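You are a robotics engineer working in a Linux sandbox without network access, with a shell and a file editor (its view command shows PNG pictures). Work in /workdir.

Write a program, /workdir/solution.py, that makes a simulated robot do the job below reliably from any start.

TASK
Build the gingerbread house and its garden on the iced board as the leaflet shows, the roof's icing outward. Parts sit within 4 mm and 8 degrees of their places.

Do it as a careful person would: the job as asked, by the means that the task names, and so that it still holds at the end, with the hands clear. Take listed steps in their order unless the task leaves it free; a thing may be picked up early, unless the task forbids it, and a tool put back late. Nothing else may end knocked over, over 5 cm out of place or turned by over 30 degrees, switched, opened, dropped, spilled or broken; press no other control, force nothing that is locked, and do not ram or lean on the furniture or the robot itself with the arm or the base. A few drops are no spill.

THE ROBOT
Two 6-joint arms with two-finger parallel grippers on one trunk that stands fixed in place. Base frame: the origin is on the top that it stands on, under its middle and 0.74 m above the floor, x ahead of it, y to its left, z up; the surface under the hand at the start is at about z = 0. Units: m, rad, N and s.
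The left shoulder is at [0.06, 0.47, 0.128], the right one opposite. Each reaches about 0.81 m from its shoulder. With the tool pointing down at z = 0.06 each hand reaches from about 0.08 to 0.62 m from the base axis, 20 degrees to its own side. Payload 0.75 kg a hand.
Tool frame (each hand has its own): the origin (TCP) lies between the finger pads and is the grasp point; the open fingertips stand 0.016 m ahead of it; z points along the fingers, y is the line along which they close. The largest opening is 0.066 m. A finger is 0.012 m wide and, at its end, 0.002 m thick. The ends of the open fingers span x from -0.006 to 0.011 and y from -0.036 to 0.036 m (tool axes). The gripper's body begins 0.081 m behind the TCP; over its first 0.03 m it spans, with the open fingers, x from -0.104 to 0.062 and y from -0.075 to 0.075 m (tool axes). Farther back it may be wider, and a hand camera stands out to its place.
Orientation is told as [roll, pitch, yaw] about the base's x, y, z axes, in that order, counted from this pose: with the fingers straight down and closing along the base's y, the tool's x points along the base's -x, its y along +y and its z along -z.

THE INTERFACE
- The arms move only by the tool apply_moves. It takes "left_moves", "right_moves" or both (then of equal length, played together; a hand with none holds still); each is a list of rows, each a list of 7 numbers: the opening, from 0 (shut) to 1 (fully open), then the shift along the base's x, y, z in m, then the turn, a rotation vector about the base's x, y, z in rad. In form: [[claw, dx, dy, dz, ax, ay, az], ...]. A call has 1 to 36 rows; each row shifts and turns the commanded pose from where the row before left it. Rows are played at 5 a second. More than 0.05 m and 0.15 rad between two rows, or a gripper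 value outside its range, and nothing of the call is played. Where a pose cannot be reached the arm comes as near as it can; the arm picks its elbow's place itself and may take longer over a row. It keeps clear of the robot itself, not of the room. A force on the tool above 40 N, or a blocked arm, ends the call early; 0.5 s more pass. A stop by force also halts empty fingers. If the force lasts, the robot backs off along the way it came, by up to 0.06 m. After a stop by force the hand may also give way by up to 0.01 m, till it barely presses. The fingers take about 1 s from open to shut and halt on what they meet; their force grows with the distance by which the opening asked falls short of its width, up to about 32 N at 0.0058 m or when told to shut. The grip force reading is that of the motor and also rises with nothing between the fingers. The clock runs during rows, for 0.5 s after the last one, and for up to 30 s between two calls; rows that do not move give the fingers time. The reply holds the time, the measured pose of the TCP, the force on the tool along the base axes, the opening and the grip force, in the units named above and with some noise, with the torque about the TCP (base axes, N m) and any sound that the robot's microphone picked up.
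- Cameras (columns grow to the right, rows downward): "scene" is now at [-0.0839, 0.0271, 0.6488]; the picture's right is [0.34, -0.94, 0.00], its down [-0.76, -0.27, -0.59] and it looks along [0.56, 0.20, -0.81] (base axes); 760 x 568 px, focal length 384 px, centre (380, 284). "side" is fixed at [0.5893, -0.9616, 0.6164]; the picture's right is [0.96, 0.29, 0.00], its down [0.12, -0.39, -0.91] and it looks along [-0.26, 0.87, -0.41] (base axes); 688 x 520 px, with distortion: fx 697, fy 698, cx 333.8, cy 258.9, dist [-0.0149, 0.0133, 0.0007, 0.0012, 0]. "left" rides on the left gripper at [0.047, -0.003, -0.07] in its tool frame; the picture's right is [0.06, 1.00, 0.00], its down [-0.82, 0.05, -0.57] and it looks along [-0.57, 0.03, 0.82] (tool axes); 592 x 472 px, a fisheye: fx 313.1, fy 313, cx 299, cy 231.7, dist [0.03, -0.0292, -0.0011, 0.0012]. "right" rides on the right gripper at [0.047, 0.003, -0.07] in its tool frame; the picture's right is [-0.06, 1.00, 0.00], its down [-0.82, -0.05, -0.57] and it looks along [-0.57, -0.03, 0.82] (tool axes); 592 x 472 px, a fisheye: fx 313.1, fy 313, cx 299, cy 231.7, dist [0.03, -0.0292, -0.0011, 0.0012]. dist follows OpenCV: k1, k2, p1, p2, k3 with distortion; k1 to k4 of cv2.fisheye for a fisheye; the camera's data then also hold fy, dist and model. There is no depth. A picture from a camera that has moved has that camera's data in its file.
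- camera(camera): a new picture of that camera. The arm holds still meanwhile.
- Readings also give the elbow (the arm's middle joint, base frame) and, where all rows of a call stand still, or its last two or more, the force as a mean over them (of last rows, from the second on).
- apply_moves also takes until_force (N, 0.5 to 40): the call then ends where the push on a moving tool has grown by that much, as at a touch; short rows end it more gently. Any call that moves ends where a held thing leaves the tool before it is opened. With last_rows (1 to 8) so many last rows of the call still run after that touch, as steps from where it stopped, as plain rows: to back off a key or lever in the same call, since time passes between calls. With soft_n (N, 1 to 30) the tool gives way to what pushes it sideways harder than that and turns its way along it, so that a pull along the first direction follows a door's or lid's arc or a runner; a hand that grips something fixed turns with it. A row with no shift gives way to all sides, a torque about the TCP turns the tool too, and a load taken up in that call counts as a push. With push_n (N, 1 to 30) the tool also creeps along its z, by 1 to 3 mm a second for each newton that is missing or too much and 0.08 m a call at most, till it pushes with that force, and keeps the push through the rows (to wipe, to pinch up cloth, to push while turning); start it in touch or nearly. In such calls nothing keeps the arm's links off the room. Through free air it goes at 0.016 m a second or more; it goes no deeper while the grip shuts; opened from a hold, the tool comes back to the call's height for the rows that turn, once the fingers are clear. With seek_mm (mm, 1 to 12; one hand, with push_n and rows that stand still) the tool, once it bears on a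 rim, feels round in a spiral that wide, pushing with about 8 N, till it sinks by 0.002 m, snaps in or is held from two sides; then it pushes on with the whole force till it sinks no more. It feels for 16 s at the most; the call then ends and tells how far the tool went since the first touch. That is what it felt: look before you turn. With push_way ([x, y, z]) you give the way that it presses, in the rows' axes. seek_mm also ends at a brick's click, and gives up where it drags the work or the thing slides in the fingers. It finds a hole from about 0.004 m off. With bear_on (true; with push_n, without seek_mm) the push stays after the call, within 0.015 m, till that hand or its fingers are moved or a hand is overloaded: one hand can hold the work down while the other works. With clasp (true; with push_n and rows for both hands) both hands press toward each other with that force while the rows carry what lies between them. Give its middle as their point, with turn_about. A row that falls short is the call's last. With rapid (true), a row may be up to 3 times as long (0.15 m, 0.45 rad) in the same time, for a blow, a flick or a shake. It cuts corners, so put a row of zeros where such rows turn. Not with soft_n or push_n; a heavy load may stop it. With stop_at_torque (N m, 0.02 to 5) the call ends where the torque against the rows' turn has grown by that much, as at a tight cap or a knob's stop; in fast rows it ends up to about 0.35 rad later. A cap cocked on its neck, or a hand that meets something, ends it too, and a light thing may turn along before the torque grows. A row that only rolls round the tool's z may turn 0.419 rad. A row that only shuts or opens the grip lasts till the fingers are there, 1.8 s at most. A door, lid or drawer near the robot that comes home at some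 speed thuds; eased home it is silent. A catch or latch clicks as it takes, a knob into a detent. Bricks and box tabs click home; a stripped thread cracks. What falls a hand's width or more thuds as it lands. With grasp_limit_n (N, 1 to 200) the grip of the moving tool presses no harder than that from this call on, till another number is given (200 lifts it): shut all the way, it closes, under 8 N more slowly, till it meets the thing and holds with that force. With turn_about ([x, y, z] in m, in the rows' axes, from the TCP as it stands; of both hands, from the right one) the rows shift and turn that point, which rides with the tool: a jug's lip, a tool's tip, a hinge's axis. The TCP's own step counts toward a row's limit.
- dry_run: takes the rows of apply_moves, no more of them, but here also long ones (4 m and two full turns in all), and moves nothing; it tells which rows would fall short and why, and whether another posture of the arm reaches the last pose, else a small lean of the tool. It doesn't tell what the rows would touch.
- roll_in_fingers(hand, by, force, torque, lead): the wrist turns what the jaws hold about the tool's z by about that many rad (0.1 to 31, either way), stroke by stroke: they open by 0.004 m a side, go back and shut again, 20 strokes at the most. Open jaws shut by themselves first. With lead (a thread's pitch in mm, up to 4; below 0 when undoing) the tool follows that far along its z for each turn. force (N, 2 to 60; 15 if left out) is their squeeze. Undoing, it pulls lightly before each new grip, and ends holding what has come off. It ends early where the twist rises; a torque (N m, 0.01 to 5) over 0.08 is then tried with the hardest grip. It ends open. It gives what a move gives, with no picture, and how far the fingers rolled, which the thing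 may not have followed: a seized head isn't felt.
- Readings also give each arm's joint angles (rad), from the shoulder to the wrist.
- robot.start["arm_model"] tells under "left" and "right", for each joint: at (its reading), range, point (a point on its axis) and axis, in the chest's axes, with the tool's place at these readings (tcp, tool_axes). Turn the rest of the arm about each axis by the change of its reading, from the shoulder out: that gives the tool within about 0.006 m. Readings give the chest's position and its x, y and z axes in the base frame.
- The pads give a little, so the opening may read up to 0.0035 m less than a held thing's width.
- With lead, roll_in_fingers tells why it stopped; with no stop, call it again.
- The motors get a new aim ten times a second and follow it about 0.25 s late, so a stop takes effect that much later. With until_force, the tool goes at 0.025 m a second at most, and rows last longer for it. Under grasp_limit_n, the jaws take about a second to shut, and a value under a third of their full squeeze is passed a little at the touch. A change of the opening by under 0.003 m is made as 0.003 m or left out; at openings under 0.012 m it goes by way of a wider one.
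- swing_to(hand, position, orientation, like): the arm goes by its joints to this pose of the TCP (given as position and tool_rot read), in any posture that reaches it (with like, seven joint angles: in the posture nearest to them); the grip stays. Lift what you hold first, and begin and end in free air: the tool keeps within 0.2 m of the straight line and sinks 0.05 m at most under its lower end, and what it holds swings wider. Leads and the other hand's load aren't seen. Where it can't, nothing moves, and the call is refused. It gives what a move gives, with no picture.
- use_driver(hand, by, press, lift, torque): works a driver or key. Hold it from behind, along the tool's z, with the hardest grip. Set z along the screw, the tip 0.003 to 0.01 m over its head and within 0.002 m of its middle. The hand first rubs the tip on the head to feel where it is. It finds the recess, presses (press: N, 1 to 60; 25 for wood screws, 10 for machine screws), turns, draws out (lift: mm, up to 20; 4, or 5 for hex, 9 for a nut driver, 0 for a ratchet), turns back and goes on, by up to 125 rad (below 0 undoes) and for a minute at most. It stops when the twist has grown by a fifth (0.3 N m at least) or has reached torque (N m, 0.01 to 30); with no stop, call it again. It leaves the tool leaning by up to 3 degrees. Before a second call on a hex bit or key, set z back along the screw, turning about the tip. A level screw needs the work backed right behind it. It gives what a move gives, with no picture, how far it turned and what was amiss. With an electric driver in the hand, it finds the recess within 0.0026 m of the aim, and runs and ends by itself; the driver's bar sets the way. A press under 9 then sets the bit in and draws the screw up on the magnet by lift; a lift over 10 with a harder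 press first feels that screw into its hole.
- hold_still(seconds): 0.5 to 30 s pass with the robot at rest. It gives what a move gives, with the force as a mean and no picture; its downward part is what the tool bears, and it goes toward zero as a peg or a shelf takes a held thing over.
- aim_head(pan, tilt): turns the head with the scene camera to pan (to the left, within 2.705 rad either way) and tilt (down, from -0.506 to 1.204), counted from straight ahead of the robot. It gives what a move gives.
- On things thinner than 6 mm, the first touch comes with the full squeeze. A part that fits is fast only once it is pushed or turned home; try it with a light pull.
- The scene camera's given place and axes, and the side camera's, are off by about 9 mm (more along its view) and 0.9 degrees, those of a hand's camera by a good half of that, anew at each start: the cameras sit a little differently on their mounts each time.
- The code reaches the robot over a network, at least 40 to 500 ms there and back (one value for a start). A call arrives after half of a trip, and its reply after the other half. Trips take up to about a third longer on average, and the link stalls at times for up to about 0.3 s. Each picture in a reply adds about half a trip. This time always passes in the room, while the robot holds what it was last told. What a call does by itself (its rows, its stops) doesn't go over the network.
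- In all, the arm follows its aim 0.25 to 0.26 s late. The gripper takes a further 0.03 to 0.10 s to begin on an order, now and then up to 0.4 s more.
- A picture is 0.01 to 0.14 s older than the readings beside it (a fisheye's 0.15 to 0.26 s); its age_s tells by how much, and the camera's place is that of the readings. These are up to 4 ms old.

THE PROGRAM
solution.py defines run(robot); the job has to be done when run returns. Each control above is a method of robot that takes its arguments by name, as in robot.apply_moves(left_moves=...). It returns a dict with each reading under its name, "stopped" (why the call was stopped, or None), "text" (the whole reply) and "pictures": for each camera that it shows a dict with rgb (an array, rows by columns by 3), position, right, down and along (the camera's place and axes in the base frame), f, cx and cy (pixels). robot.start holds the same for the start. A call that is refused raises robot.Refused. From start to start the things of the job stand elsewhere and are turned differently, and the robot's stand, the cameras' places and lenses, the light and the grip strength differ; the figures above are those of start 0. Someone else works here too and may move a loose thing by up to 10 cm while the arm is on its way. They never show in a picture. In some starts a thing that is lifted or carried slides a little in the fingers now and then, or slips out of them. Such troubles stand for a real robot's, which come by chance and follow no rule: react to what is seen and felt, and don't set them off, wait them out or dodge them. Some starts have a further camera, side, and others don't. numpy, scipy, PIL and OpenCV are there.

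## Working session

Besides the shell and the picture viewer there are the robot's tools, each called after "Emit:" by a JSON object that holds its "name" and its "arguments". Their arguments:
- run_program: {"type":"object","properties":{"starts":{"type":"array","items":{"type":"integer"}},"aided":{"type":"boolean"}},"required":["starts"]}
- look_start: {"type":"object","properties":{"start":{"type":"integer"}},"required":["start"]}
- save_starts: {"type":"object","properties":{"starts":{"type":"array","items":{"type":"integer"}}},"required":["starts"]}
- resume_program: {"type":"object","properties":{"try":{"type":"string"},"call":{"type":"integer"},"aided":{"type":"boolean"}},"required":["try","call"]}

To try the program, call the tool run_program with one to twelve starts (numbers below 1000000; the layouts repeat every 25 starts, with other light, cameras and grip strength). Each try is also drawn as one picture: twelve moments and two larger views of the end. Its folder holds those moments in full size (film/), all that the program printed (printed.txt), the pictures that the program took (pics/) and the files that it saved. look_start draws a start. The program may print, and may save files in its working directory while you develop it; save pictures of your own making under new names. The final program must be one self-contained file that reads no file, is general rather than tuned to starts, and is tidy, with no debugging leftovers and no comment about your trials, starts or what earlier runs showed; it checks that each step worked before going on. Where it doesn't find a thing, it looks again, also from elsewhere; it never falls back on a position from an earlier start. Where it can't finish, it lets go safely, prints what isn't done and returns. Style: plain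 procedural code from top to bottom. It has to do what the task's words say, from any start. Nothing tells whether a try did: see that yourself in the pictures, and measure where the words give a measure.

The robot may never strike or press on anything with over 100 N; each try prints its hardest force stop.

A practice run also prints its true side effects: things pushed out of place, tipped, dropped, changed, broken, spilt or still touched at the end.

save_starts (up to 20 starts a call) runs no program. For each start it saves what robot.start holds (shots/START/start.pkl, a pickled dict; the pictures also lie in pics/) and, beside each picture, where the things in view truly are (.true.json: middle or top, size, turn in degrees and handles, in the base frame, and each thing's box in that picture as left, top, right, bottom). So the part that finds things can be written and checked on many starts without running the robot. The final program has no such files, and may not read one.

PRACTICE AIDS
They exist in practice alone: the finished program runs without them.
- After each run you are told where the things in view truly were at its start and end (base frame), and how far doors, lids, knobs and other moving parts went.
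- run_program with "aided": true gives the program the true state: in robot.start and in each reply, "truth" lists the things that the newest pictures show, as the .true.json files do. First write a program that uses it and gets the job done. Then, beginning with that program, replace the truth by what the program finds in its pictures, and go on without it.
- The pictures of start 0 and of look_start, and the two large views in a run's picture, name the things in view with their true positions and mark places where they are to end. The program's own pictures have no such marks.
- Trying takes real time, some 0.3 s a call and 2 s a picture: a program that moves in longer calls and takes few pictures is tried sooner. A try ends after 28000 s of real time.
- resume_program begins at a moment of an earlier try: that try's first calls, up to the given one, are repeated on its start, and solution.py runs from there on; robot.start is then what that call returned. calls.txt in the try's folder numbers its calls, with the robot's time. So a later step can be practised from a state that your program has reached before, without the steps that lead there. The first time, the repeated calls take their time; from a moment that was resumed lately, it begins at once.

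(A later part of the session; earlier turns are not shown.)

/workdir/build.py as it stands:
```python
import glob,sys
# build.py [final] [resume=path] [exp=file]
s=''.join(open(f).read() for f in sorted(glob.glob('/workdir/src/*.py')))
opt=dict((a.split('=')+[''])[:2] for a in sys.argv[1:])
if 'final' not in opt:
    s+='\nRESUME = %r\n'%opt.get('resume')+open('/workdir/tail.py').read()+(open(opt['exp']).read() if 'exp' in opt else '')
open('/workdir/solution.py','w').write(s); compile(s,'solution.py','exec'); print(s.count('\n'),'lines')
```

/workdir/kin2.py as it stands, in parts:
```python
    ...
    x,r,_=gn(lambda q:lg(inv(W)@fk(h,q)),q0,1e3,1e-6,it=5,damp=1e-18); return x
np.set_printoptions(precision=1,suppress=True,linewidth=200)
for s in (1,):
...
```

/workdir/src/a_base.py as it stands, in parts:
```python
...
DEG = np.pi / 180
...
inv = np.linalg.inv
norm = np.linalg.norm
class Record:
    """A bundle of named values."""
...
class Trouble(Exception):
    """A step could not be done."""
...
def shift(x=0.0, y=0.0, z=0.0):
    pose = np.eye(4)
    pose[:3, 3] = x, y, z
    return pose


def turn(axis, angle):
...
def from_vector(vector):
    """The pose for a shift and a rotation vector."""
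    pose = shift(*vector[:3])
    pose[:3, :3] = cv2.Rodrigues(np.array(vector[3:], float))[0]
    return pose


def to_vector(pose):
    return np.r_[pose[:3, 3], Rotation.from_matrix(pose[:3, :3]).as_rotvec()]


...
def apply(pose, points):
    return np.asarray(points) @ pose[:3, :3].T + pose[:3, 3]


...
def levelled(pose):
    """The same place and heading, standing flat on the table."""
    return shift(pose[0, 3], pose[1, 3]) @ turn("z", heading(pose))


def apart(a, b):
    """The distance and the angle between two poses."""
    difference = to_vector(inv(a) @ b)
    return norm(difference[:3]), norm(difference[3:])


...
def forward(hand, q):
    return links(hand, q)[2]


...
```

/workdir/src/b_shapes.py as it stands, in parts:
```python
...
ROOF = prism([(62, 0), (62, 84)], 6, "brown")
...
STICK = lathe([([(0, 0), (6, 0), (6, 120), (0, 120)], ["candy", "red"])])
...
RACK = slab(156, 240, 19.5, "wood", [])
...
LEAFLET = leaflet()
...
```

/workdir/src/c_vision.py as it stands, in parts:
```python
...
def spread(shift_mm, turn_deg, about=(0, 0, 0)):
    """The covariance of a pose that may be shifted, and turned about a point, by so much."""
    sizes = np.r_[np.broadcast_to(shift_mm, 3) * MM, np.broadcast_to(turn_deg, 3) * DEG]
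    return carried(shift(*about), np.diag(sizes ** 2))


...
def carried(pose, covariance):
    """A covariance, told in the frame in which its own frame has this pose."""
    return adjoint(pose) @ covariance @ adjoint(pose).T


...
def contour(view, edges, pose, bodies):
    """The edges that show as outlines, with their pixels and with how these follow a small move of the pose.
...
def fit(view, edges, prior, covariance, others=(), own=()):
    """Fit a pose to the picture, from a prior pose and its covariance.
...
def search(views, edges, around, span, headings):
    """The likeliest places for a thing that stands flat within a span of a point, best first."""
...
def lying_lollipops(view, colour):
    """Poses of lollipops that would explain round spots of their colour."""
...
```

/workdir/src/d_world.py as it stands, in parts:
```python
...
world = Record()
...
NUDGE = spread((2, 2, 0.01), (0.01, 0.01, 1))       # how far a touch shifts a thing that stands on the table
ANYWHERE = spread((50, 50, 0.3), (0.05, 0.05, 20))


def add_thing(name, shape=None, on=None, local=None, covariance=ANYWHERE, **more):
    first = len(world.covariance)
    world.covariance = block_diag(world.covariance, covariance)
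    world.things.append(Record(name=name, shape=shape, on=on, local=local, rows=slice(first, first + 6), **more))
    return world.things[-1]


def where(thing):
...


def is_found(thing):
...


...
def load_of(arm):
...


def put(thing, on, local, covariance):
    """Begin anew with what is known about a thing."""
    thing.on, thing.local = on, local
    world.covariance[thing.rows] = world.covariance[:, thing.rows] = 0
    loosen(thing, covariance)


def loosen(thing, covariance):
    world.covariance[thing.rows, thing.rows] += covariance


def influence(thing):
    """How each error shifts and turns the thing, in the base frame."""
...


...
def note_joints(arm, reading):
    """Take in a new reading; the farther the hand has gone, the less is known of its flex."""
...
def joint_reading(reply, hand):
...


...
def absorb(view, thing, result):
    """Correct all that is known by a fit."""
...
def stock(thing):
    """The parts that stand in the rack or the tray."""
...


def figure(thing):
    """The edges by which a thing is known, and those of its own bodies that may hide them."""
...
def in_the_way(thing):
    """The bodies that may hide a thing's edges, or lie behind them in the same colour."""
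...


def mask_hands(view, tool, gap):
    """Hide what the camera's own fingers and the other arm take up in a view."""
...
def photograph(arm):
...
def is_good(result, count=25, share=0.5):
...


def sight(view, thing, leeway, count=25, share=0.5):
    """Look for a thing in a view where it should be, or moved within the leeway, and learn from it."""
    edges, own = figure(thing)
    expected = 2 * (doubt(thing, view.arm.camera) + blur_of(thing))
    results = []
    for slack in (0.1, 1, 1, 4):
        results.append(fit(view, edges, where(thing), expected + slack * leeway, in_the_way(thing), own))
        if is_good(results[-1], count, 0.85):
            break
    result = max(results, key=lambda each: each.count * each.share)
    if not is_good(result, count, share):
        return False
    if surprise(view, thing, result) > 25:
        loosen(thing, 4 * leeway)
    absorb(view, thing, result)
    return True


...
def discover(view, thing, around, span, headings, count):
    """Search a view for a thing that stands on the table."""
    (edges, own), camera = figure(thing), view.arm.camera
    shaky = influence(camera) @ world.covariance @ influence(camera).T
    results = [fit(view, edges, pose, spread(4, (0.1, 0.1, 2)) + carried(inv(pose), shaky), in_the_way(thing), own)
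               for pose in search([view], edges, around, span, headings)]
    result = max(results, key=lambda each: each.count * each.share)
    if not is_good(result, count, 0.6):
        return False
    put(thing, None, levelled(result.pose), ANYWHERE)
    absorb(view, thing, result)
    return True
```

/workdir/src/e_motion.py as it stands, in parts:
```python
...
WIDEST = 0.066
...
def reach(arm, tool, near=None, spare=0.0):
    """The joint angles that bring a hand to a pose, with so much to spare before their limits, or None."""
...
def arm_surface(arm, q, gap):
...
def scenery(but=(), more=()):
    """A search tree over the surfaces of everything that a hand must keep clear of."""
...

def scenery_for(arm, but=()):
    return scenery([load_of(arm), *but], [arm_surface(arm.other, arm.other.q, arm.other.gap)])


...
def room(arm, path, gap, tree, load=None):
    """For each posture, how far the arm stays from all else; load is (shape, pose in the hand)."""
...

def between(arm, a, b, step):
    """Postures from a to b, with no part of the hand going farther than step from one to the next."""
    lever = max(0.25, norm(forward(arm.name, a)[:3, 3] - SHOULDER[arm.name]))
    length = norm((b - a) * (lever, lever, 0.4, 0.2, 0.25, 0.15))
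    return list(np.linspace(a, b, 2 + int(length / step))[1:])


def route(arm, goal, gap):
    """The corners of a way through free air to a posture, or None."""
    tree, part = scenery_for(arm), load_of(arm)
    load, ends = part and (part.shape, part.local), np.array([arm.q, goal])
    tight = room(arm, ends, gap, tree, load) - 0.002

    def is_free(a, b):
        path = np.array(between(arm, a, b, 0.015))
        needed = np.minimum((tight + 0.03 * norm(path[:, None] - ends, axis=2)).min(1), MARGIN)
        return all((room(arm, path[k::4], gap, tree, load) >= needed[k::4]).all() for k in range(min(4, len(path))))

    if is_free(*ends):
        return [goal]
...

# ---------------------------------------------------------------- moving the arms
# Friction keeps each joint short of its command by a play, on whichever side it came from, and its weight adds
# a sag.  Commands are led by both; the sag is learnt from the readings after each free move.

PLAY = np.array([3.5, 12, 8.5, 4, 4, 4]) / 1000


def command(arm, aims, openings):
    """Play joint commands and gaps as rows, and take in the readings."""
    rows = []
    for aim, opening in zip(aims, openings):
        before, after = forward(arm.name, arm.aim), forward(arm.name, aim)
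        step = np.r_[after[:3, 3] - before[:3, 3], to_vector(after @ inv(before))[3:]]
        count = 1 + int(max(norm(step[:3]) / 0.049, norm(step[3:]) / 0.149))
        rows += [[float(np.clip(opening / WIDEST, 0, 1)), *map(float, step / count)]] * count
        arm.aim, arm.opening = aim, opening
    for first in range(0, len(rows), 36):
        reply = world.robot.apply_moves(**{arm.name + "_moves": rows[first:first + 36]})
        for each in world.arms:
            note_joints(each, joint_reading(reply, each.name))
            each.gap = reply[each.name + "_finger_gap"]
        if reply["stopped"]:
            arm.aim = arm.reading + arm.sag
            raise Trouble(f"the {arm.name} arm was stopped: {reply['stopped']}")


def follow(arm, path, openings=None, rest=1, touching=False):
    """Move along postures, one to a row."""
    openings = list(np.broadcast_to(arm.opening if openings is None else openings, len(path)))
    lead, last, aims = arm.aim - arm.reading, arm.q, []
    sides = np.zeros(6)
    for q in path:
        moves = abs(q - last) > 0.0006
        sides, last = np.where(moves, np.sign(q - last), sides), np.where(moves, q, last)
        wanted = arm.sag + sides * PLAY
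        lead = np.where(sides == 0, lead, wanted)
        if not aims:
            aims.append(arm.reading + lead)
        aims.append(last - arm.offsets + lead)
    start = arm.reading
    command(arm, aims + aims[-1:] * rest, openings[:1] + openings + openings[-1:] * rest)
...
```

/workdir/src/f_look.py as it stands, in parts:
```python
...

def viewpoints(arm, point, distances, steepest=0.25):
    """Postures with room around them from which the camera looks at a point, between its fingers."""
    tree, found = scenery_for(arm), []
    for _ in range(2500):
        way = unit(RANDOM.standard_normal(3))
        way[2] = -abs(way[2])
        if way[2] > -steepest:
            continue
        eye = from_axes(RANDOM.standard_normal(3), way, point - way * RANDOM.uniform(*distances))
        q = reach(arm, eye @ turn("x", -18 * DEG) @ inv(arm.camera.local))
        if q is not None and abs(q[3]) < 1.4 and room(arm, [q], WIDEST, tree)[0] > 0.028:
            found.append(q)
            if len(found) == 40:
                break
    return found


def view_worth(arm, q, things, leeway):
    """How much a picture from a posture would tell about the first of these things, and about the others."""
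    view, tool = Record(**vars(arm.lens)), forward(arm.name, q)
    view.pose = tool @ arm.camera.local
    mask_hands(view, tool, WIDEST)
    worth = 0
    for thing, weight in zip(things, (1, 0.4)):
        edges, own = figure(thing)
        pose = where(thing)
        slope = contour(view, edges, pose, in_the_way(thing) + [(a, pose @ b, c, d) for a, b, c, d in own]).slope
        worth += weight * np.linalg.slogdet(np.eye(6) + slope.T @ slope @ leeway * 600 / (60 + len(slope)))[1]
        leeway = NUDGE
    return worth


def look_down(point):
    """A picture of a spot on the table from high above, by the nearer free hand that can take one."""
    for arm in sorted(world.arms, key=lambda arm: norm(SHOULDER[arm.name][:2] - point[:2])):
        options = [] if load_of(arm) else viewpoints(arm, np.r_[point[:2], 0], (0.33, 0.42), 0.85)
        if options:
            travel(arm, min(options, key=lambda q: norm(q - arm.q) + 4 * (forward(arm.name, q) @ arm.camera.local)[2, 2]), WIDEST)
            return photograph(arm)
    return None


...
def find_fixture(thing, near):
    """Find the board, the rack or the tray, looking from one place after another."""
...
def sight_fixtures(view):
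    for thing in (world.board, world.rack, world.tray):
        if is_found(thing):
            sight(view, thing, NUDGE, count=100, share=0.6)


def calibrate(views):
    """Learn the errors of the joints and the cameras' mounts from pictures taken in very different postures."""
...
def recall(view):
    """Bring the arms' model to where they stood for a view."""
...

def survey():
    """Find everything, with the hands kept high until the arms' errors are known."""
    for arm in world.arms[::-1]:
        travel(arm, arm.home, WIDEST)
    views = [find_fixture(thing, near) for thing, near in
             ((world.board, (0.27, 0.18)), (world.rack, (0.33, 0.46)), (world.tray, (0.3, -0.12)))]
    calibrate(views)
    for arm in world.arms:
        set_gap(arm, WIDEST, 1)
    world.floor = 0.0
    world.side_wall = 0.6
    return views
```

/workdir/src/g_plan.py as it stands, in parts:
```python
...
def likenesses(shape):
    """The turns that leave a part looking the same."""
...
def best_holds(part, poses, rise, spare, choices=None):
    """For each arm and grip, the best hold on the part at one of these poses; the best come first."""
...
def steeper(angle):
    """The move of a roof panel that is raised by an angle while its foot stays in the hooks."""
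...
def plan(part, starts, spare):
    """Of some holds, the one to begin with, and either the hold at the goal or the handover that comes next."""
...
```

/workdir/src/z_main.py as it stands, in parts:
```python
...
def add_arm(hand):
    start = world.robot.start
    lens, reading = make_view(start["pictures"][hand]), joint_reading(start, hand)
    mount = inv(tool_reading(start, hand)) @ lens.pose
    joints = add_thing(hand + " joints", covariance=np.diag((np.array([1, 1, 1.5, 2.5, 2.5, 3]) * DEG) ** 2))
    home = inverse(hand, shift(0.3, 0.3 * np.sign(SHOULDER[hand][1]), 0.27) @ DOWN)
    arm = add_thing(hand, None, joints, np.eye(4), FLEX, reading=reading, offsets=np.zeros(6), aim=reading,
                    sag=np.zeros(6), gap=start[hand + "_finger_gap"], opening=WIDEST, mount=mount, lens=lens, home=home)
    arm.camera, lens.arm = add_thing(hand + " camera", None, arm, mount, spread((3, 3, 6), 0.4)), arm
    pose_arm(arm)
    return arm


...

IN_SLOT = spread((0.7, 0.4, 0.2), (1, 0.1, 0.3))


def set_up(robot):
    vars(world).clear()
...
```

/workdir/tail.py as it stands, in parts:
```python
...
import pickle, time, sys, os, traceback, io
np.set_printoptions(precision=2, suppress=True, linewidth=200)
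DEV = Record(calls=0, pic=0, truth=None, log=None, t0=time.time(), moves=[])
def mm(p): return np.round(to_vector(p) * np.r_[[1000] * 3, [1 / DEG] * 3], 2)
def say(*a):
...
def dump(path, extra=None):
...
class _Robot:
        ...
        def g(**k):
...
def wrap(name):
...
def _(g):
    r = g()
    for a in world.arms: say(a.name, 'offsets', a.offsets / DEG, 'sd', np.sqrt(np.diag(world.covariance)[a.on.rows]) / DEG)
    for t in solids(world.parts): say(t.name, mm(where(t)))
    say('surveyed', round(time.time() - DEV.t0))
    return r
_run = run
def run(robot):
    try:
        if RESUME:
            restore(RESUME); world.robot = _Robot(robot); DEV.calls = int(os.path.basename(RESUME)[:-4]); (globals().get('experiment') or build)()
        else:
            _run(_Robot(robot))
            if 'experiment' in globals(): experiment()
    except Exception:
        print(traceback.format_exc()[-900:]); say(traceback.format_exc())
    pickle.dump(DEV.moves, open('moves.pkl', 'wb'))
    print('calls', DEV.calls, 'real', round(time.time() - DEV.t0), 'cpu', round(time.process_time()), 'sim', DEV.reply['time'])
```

View /workdir/v/a.png

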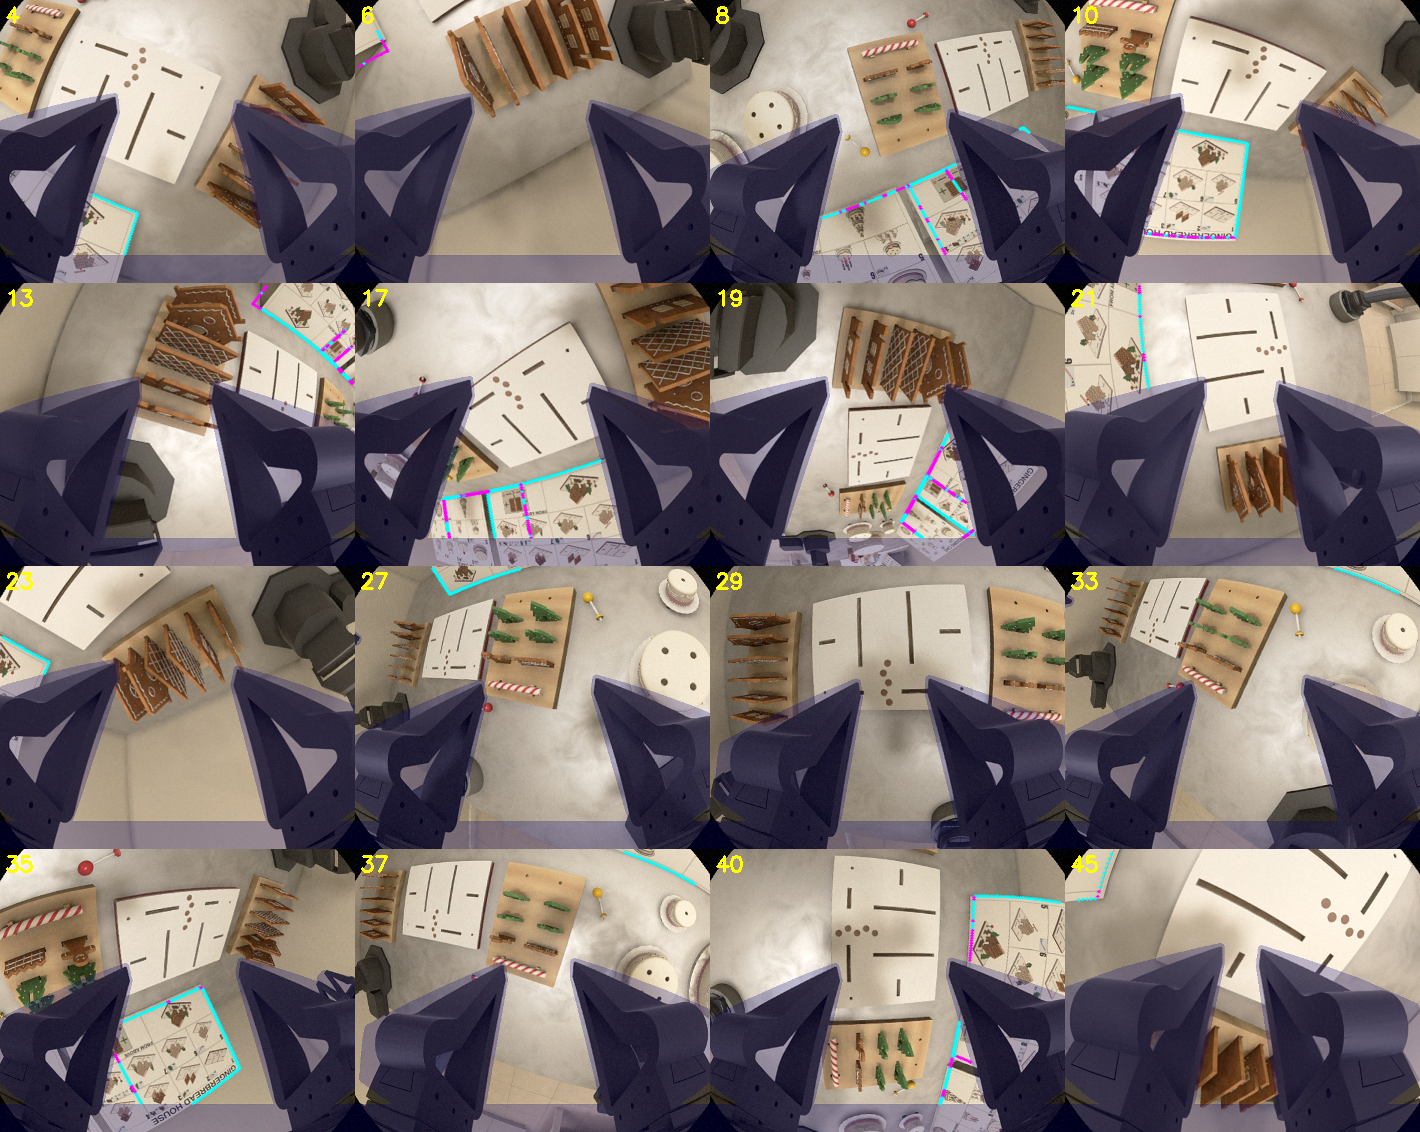

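```bash
cd /workdir; python3 - <<'E'
p='src/e_motion.py'; s=open(p).read()
a=s.index('# ---------------------------------------------------------------- moving the arms')
s=s[:a]+'''# ---------------------------------------------------------------- moving the arms
# Friction keeps each joint short of its command by a play, on whichever side it came from, and its weight adds
# a sag.  Commands are led by both, and both are learnt from the readings after each free move.

PLAY = np.array([2, 10, 5, 2.5, 2.5, 2.5]) / 1000


def take_readings(reply):
    for arm in world.arms:
        note_joints(arm, joint_reading(reply, arm.name))
        arm.gap = reply[arm.name + "_finger_gap"]


def command(arm, aims, openings):
    """Play joint commands and gaps as rows."""
    rows = []
    for aim, opening in zip(aims, openings):
        before, after = forward(arm.name, arm.aim), forward(arm.name, aim)
        step = np.r_[after[:3, 3] - before[:3, 3], to_vector(after @ inv(before))[3:]]
        count = 1 + int(max(norm(step[:3]) / 0.049, norm(step[3:]) / 0.149))
        rows += [[float(np.clip(opening / WIDEST, 0, 1)), *map(float, step / count)]] * count
        arm.aim, arm.opening = aim, opening
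    for first in range(0, len(rows), 36):
        reply = world.robot.apply_moves(**{arm.name + "_moves": rows[first:first + 36]})
        take_readings(reply)
        if reply["stopped"] or "out of reach" in reply["text"]:
            arm.aim = arm.reading
            raise Trouble(f"the {arm.name} arm was stopped: {reply['stopped'] or 'out of reach'}")


def follow(arm, path, openings=None, rest=1, touching=False):
    """Move along postures, one to a row."""
    openings = list(np.broadcast_to(arm.opening if openings is None else openings, len(path)))
    lead, last, aims = arm.aim - arm.reading, arm.q, []
    start, sides = arm.reading, np.zeros(6)
    for q in path:
        moves = abs(q - last) > 0.0006
        sides, last = np.where(moves, np.sign(q - last), sides), np.where(moves, q, last)
        lead = np.where(sides == 0, lead, arm.sag + sides * arm.play)
        if not aims:
            aims.append(arm.reading + lead)
        aims.append(last - arm.offsets + lead)
    command(arm, aims + aims[-1:] * rest, openings[:1] + openings + openings[-1:] * rest)
    miss = np.where(sides == 0, 0, arm.aim - arm.reading - lead)
    if abs(miss).max() > 0.15:
        arm.aim = arm.reading
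        raise Trouble(f"the {arm.name} arm didn't follow")
    if not touching:
        turned = (sides * arm.sides < 0) & (norm(arm.reading - start) < 0.15)
        arm.play = np.clip(arm.play + turned * sides * miss / 4, 0.3 * PLAY, 1.6 * PLAY)
        arm.sag = arm.sag + miss * np.where(turned, 0.75, 1)
    arm.sides = np.where(sides == 0, arm.sides, sides)


def lines(arm, tools, step, start=None):
    """Postures along straight lines through tool poses, or None where they leave the arm's reach."""
    path = [arm.q if start is None else start]
    for tool in tools:
        begin = forward(arm.name, path[-1]) @ arm.local
        move = to_vector(inv(begin) @ tool)
        for share in np.linspace(0, 1, 2 + int(max(norm(move[:3]), 0.25 * norm(move[3:])) / step))[1:]:
            path.append(reach(arm, begin @ from_vector(share * move), path[-1], -0.06))
            if path[-1] is None:
                return None
    return path[1:]


def glide(arm, *tools, step=0.01, **options):
    """Move the hand in straight lines through tool poses."""
    path = lines(arm, tools, step)
    if path is None:
        raise Trouble(f"the {arm.name} hand can't get there in a straight line")
    follow(arm, path, **options)


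def settle(arm, tool, within, tries=3):
    """Move the hand straight to a pose, and again till it rests near enough to it."""
    for _ in range(tries):
        distance, angle = apart(where(arm), tool)
        if max(distance, 0.08 * angle) < within:
            break
        glide(arm, tool)


def set_gap(arm, gap, rows=3):
    command(arm, [arm.aim] * rows, [gap] * rows)


def travel(arm, goal, gap=None):
    """Go to a posture through free air, with the other arm out of the way."""
    gap = arm.opening if gap is None else gap
    if goal is None:
        raise Trouble(f"the {arm.name} hand can't reach that far")
    widest = max(gap, arm.gap)
    other = cKDTree(arm_surface(arm.other, arm.other.q, arm.other.gap))
    crowded = other.query(arm_surface(arm, goal, widest))[0].min() < 0.04
    corners = None if crowded and not load_of(arm.other) else route(arm, goal, widest)
    if corners is None and goal is not arm.home and norm(arm.other.q - arm.other.home) > 0.1:
        travel(arm.other, arm.other.home)
        corners = route(arm, goal, widest)
    if corners is None:
        raise Trouble(f"there is no free way for the {arm.name} arm")
    path = []
    for a, b in zip([arm.q] + corners, corners):
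        path += between(arm, a, b, 0.03 if load_of(arm) else 0.04)
        path.append(b)
    if len(path) > 5 and room(arm, [goal], gap, scenery_for(arm), held(arm))[0] < 0.028:
        follow(arm, path[:-3], gap)
        path = path[-3:]
    follow(arm, path, gap)
'''
s=s.replace('''    tree, part = scenery_for(arm), load_of(arm)
    load, ends = part and (part.shape, part.local), np.array([arm.q, goal])
''','''    tree, load, ends = scenery_for(arm), held(arm), np.array([arm.q, goal])
''')
s=s.replace('''def between(arm''','''def held(arm):
    part = load_of(arm)
    return part and (part.shape, part.local)


def between(arm''')
s=s.replace('''def scenery_for(arm, but=()):
    return scenery([load_of(arm), *but], [arm_surface(arm.other, arm.other.q, arm.other.gap)])''','''def scenery_for(arm, coming=()):
    """The same with the other arm as it stands, and in the postures that it will come to."""
    return scenery([load_of(arm)], [arm_surface(arm.other, q, arm.other.gap) for q in (arm.other.q, *coming)])''')
open(p,'w').write(s)

p='src/f_look.py'; s=open(p).read()
s=s.replace("def viewpoints(arm, point, distances, steepest=0.25):","def viewpoints(arm, point, distances, steepest=0.25, coming=()):").replace("tree, found = scenery_for(arm), []","tree, found = scenery_for(arm, coming), []")
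a=s.index('def view_worth'); b=s.index('def look_down')
s=s[:a]+'''def view_worth(arm, q, things):
    """How much a picture from a posture would tell about the first of these things, and about the second."""
    view, tool = Record(**vars(arm.lens)), forward(arm.name, q)
    view.pose = tool @ arm.camera.local
    mask_hands(view, tool, WIDEST)
    worth = 0
    for thing, weight in zip(things, (1, 0.4)):
        (edges, own), pose = figure(thing), where(thing)
        slope = contour(view, edges, pose, in_the_way(thing) + [(a, pose @ b, c, d) for a, b, c, d in own]).slope
        worth += weight * np.linalg.slogdet(np.eye(6) + slope.T @ slope @ thing.leeway * 600 / (60 + len(slope)))[1]
    return worth


def look(arm, *things):
    """Take a picture and learn from it; gives those of the things that it shows."""
    view = photograph(arm)
    return [thing for thing in things if sight(view, thing)]


def watch(arm, things, coming=(), unlike=()):
    """Bring a free hand's camera to where it sees things well, other than from some postures, and look."""
    middle = apply(where(things[0]), things[0].shape.surface.mean(0))
    options = viewpoints(arm, middle, (0.15, 0.3), 0.1, coming) + viewpoints(arm, middle, (0.3, 0.45), 0.1, coming)[:15]
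    if room(arm, [arm.q], WIDEST, scenery_for(arm, coming))[0] > 0.028:
        options.append(arm.q)
    options = [q for q in options if all(norm((q - other)[:5]) > 0.4 for other in unlike)]
    if not options:
        return []
    best = max(options, key=lambda q: view_worth(arm, q, things) - 0.5 * norm(q - arm.q) + (q is arm.q))
    if best is not arm.q or arm.opening < WIDEST:
        travel(arm, best, WIDEST)
    return look(arm, *things[::-1])


'''+s[b:]
s=s.replace("            sight(view, thing, NUDGE, count=100, share=0.6)","            sight(view, thing)")
a=s.index('def survey')
s=s[:a]+'''def spot_lollipop(view, part):
    """Search a view for a lollipop that lies about."""
    camera = view.arm.camera
    shaky = influence(camera) @ world.covariance @ influence(camera).T
    for pose in lying_lollipops(view, part.shape.cue):
        result = fit(view, part.shape.edges, pose, 2 * LYING + carried(inv(pose), shaky))
        if is_good(result, 20, 0.6):
            put(part, None, result.pose, 4 * LYING, LYING)
            absorb(view, part, result)
            return True
    return False


def find_lollipop(part, near):
    """Find a lollipop, looking from one place after another."""
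    part.local = None
    everywhere = sorted(product((0.17, 0.42), (-0.2, 0.0, 0.2, 0.4)), key=lambda spot: norm(near[:2] - spot))
    for spot in [near] + 2 * everywhere:
        view = look_down(np.array(spot))
        if view and spot_lollipop(view, part):
            return
    raise Trouble(f"the {part.name} can't be found")


def survey():
    """Find everything, with the hands kept high until the arms' errors are known."""
    for arm in world.arms[::-1]:
        travel(arm, arm.home, WIDEST)
    views = [find_fixture(thing, near) for thing, near in
             ((world.board, (0.27, 0.18)), (world.rack, (0.33, 0.46)), (world.tray, (0.3, -0.12)))]
    calibrate(views)
    for part, view in product(world.parts[-2:], views[::-1]):
        recall(view)
        sight(view, part) if is_found(part) else spot_lollipop(view, part)
    for near in ((0.56, 0.15), (0.6, -0.3)):
        leaflet_pose = search(views, LEAFLET.edges, np.array(near), 0.15, np.arange(-108, -70, 3) * DEG)[0]
        add_thing("leaflet", LEAFLET, None, leaflet_pose, NUDGE)
    set_gap(world.arms[0], WIDEST, 1)
    world.side_wall = max(world.side_wall, apply(where(world.rack), RACK.surface)[:, 1].max())
    for part in world.parts[-2:]:
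        if not is_found(part):
            find_lollipop(part, where(world.tray)[:3, 3])
    world.floor = 0.0
'''
open(p,'w').write(s)

p='src/d_world.py'; s=open(p).read()
s=s.replace('''ANYWHERE = spread((50, 50, 0.3), (0.05, 0.05, 20))
''','''ANYWHERE = spread((50, 50, 0.3), (0.05, 0.05, 20))
IN_SLOT = spread((0.7, 0.4, 0.2), (1, 0.1, 0.3))    # how a part may stand in a slot
LYING = spread((1.5, 2, 2), (3, 3, 0.01), (0, 0, 0.04))
''')
s=s.replace('''    world.things.append(Record(name=name, shape=shape, on=on, local=local, rows=slice(first, first + 6), **more))''','''    world.things.append(Record(name=name, shape=shape, on=on, local=local, leeway=covariance,
                               rows=slice(first, first + 6), **more))''')
s=s.replace('''def put(thing, on, local, covariance):
    """Begin anew with what is known about a thing."""
    thing.on, thing.local = on, local''','''def put(thing, on, local, covariance, leeway=None):
    """Begin anew with what is known about a thing; its leeway is how it may move there unnoticed."""
    thing.on, thing.local, thing.leeway = on, local, covariance if leeway is None else leeway''')
s=s.replace('''def sight(view, thing, leeway, count=25, share=0.5):
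    """Look for a thing in a view where it should be, or moved within the leeway, and learn from it."""
    edges, own = figure(thing)
''','''def sight(view, thing):
    """Look for a thing in a view where it should be, or moved within its leeway, and learn from it."""
    (edges, own), leeway = figure(thing), thing.leeway
    count = 20 if thing in world.parts else 70
''').replace("if is_good(results[-1], count, 0.85):","if is_good(results[-1], count, 0.72 if stock(thing) else 0.85):").replace("if not is_good(result, count, share):","if not is_good(result, count, 0.6):")
s=s.replace("put(thing, None, levelled(result.pose), ANYWHERE)","put(thing, None, levelled(result.pose), ANYWHERE, NUDGE)")
open(p,'w').write(s)

p='src/z_main.py'; s=open(p).read()
s=s.replace("sag=np.zeros(6), gap=","sag=np.zeros(6), play=PLAY, sides=np.zeros(6), gap=")
s=s.replace("IN_SLOT = spread((0.7, 0.4, 0.2), (1, 0.1, 0.3))\n\n\n","")
s=s[:s.index('def run(robot)')]+'''def bring(part):
    """Take a part from wherever it is to its place, a step at a time."""
    for _ in range(12):
        if is_home(part):
            return
        try:
            if part.on in world.arms:
                _, end, handover = plan(part, [Record(arm=part.on, grip=grip_on(part), cost=0)], 0.02)
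                set_down(part, end) if end else hand_over(part, handover)
            else:
                take(part, plan(part, best_holds(part, [where(part)], 0.035, 0.1), 0.1)[0])
        except Trouble as trouble:
            print(f"{part.name}: {trouble}")
            raise


def build():
    for part in world.parts:
        bring(part)


def run(robot):
    set_up(robot)
    survey()
    build()
'''
open(p,'w').write(s)
E
cat > src/h_skills.py <<'E'


# ---------------------------------------------------------------- taking and setting parts

PLACED = spread((0.8, 0.8, 0.8), (2, 1, 1))         # how a part may settle when it is let go


def is_home(part):
    if part.on is not world.board:
        return False
    middle = shift(*part.shape.surface.mean(0))
    return any(np.less(apart(part.local @ like @ middle, part.goal @ middle), (0.003, 5 * DEG)).all()
               for like in likenesses(part.shape)) or part.shape.round


def grip_on(part):
    """The grip as it has turned out."""
    return Record(**{**vars(part.grip), "pose": inv(part.local)})


def is_gripped(arm, part):
    return part.grip.width - 0.0038 < arm.gap < part.grip.width + 0.001


def close_on(arm, part, grip):
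    """Shut the fingers on a part, which centres it and lays it flat against the pads."""
    ball = grip.width > 0.02
    off = to_vector(inv(where(arm) @ PINCH) @ where(part) @ grip.pose @ PINCH) * (1, 0, 1, ball, 1, ball)
    part.grip = grip
    set_gap(arm, 0, 3)
    if not is_gripped(arm, part):
        set_gap(arm, grip.gap)
        glide(arm, where(arm) @ shift(z=-APPROACH))
        raise Trouble("the fingers missed it")
    local = PINCH @ from_vector(off) @ inv(grip.pose @ PINCH)
    slip = spread((1, 0.15, 1), 3 if ball else (0.4, 2, 0.4))
    put(part, arm, local, carried(inv(local) @ PINCH, slip))


def come_to(arm, part, grip):
    """Bring the open fingers around a part, looking on the way."""
    things = [part.on] * (part.on is not None and part.on not in world.arms) + [part]
    travel(arm, reach(arm, where(part) @ grip.pose @ shift(z=-APPROACH)), grip.gap)
    if not look(arm, *things):
        raise Trouble("it isn't where it was")
    settle(arm, where(part) @ grip.pose @ shift(z=-0.024), 0.002)
    settle(arm, where(part) @ grip.pose, 0.001, 2)
    look(arm, *things)


def take(part, hold):
    """Grip a part and lift it straight up."""
    arm, support = hold.arm, part.on
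    part.local = part.local @ inv(where(part)) @ hold.pose
    come_to(arm, part, hold.grip)
    close_on(arm, part, hold.grip)
    if support:
        loosen(support, NUDGE / 16)
    rises = [rise for rise in (0.1, 0.08, 0.06, 0.045, 0.03) if lines(arm, [shift(z=rise) @ where(arm)], 0.02)]
    glide(arm, shift(z=0.012) @ where(arm), step=0.004)
    glide(arm, shift(z=rises[0] - 0.012) @ where(arm), step=0.015)
    if not is_gripped(arm, part):
        raise Trouble("it slipped out")


def hand_over(part, handover):
    giver, taker = part.on, part.on.other
    travel(giver, handover.q)
    watch(taker, [part])
    part.local = part.local @ handover.like
    come_to(taker, part, handover.grip)
    gap = part.grip.gap
    close_on(taker, part, handover.grip)
    set_gap(giver, gap)
    glide(giver, where(giver) @ shift(z=-APPROACH))
    travel(giver, giver.home)


def tool_for(part, pose):
    """The tool pose that holds a part at a pose on the board."""
    return where(world.board) @ pose @ inv(part.local)


def sunk(part, goal):
    """How far a held part is above its goal."""
    return (inv(where(world.board)) @ where(part))[2, 3] - goal[2, 3]


def insert(arm, part, goal):
    """Lower a part into its slot, corner first, or into its hole or the notches of the parts below."""
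    above = [shift(z=part.entry + height) @ goal for height in (0.01, 0.003)]
    if part.entry > 0.01 or part.shape.round:
        poses = [shift(z=height) @ goal for height in np.linspace(part.entry - 0.004, 0, 2 + int(part.entry / 0.04))]
    else:
        foot = part.shape.outline[part.shape.outline[:, 1] == 0, 0].max()

        def cocked(height, inward, raised):
            return goal @ shift(foot - inward, 0, height) @ turn("y", raised / (2 * foot)) @ shift(-foot)

        above = [cocked(part.entry + height, 0.002, 0.004) for height in (0.01, 0.003)]
        poses = [cocked(0.0045, 0.002, 0.004), cocked(0.004, -0.0005, 0.004), cocked(0.002, -0.0005, 0.001), goal]
    settle(arm, tool_for(part, above[0]), 0.001, 2)
    look(arm, world.board, part)
    settle(arm, tool_for(part, above[1]), 0.0005)
    look(arm, world.board, part)
    for pose in poses:
        glide(arm, tool_for(part, pose), step=0.003 if part.entry < 0.01 else 0.005, touching=True)
    glide(arm, shift(z=-0.001) @ tool_for(part, goal), touching=True)
    loosen(part, part.leeway / 4)
    loosen(world.board, NUDGE / 16)
    look(arm.other, world.board, part)
    return sunk(part, goal) < 0.002


def lay_roof(arm, part, goal):
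    """Stand a roof panel in its hooks, then let it sink on the inner finger, which is drawn out from under it."""
    for height in (0.012, 0.004):
        settle(arm, tool_for(part, shift(z=height) @ goal), 0.001, 2)
        look(arm, world.board, part)
    glide(arm, tool_for(part, goal), step=0.002, touching=True)
    standing, tool = where(world.board) @ goal, where(arm)
    outward = -standing[:3, 1]
    opened = shift(*(0.003 * outward)) @ tool
    tip = apply(opened @ PINCH, (0, 0, 0.008)) - 0.0065 * outward
    edge = apply(where(world.board) @ part.goal @ steeper(5 * DEG), (apply(inv(standing), tip)[0], 0.003, 0.084))
    drawn = shift(*(edge - tip)) @ opened
    glide(arm, opened, opened, opened, openings=0.013, touching=True)
    glide(arm, drawn, drawn @ shift(z=-0.005), step=0.002, touching=True)


def set_down(part, hold):
    """Carry a part over its place, line it up by both cameras, set it there, let go and look at it."""
    arm, board = hold.arm, world.board
    goal = inv(where(board)) @ hold.pose
    over = shift(z=part.entry + 0.02) @ goal
    travel(arm, reach(arm, tool_for(part, over), hold.q))
    if not is_gripped(arm, part):
        raise Trouble("it slipped out")
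    loosen(part, part.leeway)
    coming = [hold.q, reach(arm, hold.pose @ hold.grip.pose @ shift(z=-APPROACH), hold.q)]
    watch(arm.other, [part, board], coming)
    look(arm, board, part)
    if part.shape is ROOF:
        lay_roof(arm, part, goal)
    elif part.shape is STICK:
        settle(arm, tool_for(part, shift(z=0.008) @ goal), 0.001, 2)
        look(arm, board, part)
        settle(arm, tool_for(part, goal), 0.0007)
    else:
        for _ in range(3):
            if insert(arm, part, goal):
                break
            glide(arm, tool_for(part, over), step=0.005)
            watch(arm.other, [part, board], coming)
        else:
            raise Trouble("it doesn't go in")
    set_gap(arm, part.grip.gap if part.shape is not ROOF else arm.opening)
    put(part, board, part.goal if part.shape in (ROOF, STICK) else goal, PLACED)
    glide(arm, where(arm) @ shift(z=-APPROACH), step=0.007)
    look(arm, board, part)
    look(arm.other, board, part)
E
python3 - <<'E'
p='/workdir/tail.py'; s=open(p).read()
s=s.replace("_run = run\n",'''def ck(tag):
    dump(f'ck/{DEV.calls}.pkl'); say('=== CK', DEV.calls, tag, 't', round(time.time() - DEV.t0))
@wrap('take')
def _(g, part, hold):
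    ck(f'take {part.name} {hold.arm.name} grip {mm(hold.grip.pose @ PINCH)} cost {hold.cost:.1f}'); g(part, hold)
@wrap('set_down')
def _(g, part, hold):
    ck(f'set_down {part.name} {hold.arm.name} q {hold.q}'); g(part, hold); say('RESULT', part.name, min((mm(inv(part.goal) @ part.local @ l) for l in likenesses(part.shape)), key=norm))
@wrap('hand_over')
def _(g, part, h):
    ck(f'hand_over {part.name} grip {mm(h.grip.pose @ PINCH)}'); g(part, h)
@wrap('glide')
def _(g, arm, *tools, **k):
    g(arm, *tools, **k); p = load_of(arm); f = p.local if p else np.eye(4)
    say(f'   glide {arm.name[0]}{"*" * k.get("touching", 0)} err', mm(inv(tools[-1] @ f) @ where(arm) @ f), 'F', DEV.reply[arm.name + '_ft_force'])
@wrap('close_on')
def _(g, arm, *a):
    try: g(arm, *a)
    finally: say('   closed', arm.gap, DEV.reply[arm.name + '_grip_force'])
@wrap('insert')
def _(g, arm, part, goal):
    r = g(arm, part, goal); say('INSERT', part.name, r, mm(inv(where(world.board) @ goal) @ where(part))); return r
@wrap('spot_lollipop')
def _(g, view, part):
    DEV.fits = []; r = g(view, part)
    if DEV.fits: say('  spot', view.call, part.name, r, ' '.join(f'{r.count}/{r.share:.2f}' for r in DEV.fits), mm(where(part) @ shift(z=.034))[:3] if r else '')
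    return r
_run = run
''')
s=s.replace("np.set_printoptions(precision=2,","np.set_printoptions(precision=1,")
s=s.replace("    say('surveyed', round(time.time() - DEV.t0))","    ck('surveyed')")
s=s.replace("(globals().get('experiment') or build)()","world.robot.start['time'] and take_readings(world.robot.start); (globals().get('experiment') or build)()")
open(p,'w').write(s)
E
python3 build.py
```

```text
1730 lines
```

Emit:
{"name": "run_program", "arguments": {"starts": [15]}}

```text
start 15: the program ran to its end; ended at 1367 s after 614 calls; force stops 0; side effects: gb pop0 is still touched; picture: runs/014_start15/film.png
truly, at the start (base frame, m): iced house board middle [0.338, 0.135, 0.008], turned -89.0 degrees; gingerbread side wall middle [0.221, 0.408, 0.048], turned -95.0 degrees; gingerbread roof panel middle [0.3, 0.402, 0.05], turned -95.0 degrees; gingerbread door gable middle [0.38, 0.395, 0.07], turned -95.0 degrees; lower tree half middle [0.322, -0.082, 0.042], turned -93.0 degrees; pointed tree half middle [0.367, -0.085, 0.051], turned -93.0 degrees; gingerbread side wall middle [0.26, 0.405, 0.048], turned -95.0 degrees; gingerbread roof panel middle [0.34, 0.399, 0.05], turned -95.0 degrees; gingerbread window gable middle [0.42, 0.392, 0.07], turned -95.0 degrees; lower tree half middle [0.318, -0.166, 0.042], turned -93.0 degrees; pointed tree half middle [0.363, -0.168, 0.051], turned -93.0 degrees; gingerbread man middle [0.278, -0.078, 0.047], turned -93.0 degrees; gingerbread fence middle [0.274, -0.158, 0.034], turned -93.0 degrees; lollipop middle [0.169, -0.025, 0.009], turned 9.0 degrees; lollipop middle [0.393, -0.251, 0.009], turned -72.0 degrees; striped candy stick middle [0.226, -0.12, 0.03], turned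 -93.0 degrees
truly, at the end (base frame, m): iced house board middle [0.338, 0.135, 0.008], turned -89.0 degrees; gingerbread side wall middle [0.369, 0.179, 0.048], turned 1.0 degrees; gingerbread roof panel middle [0.372, 0.169, 0.115], turned -179.0 degrees; gingerbread door gable middle [0.327, 0.135, 0.078], turned -89.0 degrees; lower tree half middle [0.357, 0.242, 0.037], turned -89.0 degrees; pointed tree half middle [0.357, 0.241, 0.054], turned 1.0 degrees; gingerbread side wall middle [0.37, 0.093, 0.048], turned -179.0 degrees; gingerbread roof panel middle [0.372, 0.102, 0.115], turned 1.0 degrees; gingerbread window gable middle [0.413, 0.137, 0.078], turned -89.0 degrees; lower tree half middle [0.359, 0.028, 0.037], turned -89.0 degrees; pointed tree half middle [0.359, 0.028, 0.054], turned 1.0 degrees; gingerbread man middle [0.263, 0.191, 0.043], turned -89.0 degrees; gingerbread fence middle [0.264, 0.076, 0.03], turned 90.0 degrees; lollipop middle [0.265, 0.254, 0.071], turned 20.0 degrees; lollipop middle [0.267, 0.012, 0.043], turned -35.0 degrees; striped candy stick middle [0.371, 0.136, 0.149], turned -179.0 degrees
red lollipop: it doesn't go in
 line 1725, in run
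    _run(_Robot(robot))
    ~~~~^^^^^^^^^^^^^^^
  File "solution.py", line 1605, in run
    build()
    ~~~~~^^
  File "solution.py", line 1599, in build
    bring(part)
    ~~~~~^^^^^^
  File "solution.py", line 1589, in bring
    set_down(part, end) if end else hand_over(part, handover)
    ~~~~~~~~^^^^^^^^^^^
  File "solution.py", line 1659, in <lambda>
    globals()[name] = lambda *a, **k: f(g, *a, **k)
                                      ~^^^^^^^^^^^^
  File "solution.py", line 1699, in _
    ck(f'set_down {part.name} {hold.arm.name} q {hold.q}'); g(part, hold); say('RESULT', part.name, min((mm(inv(part.goal) @ part.local @ l) for l in likenesses(part.shape)), key=norm))
                                                            ~^^^^^^^^^^^^
  File "solution.py", line 1524, in set_down
    raise Trouble("it doesn't go in")
<run_path>.Trouble: it doesn't go in

calls 614 real 1284 cpu 119 sim 1365.3
```

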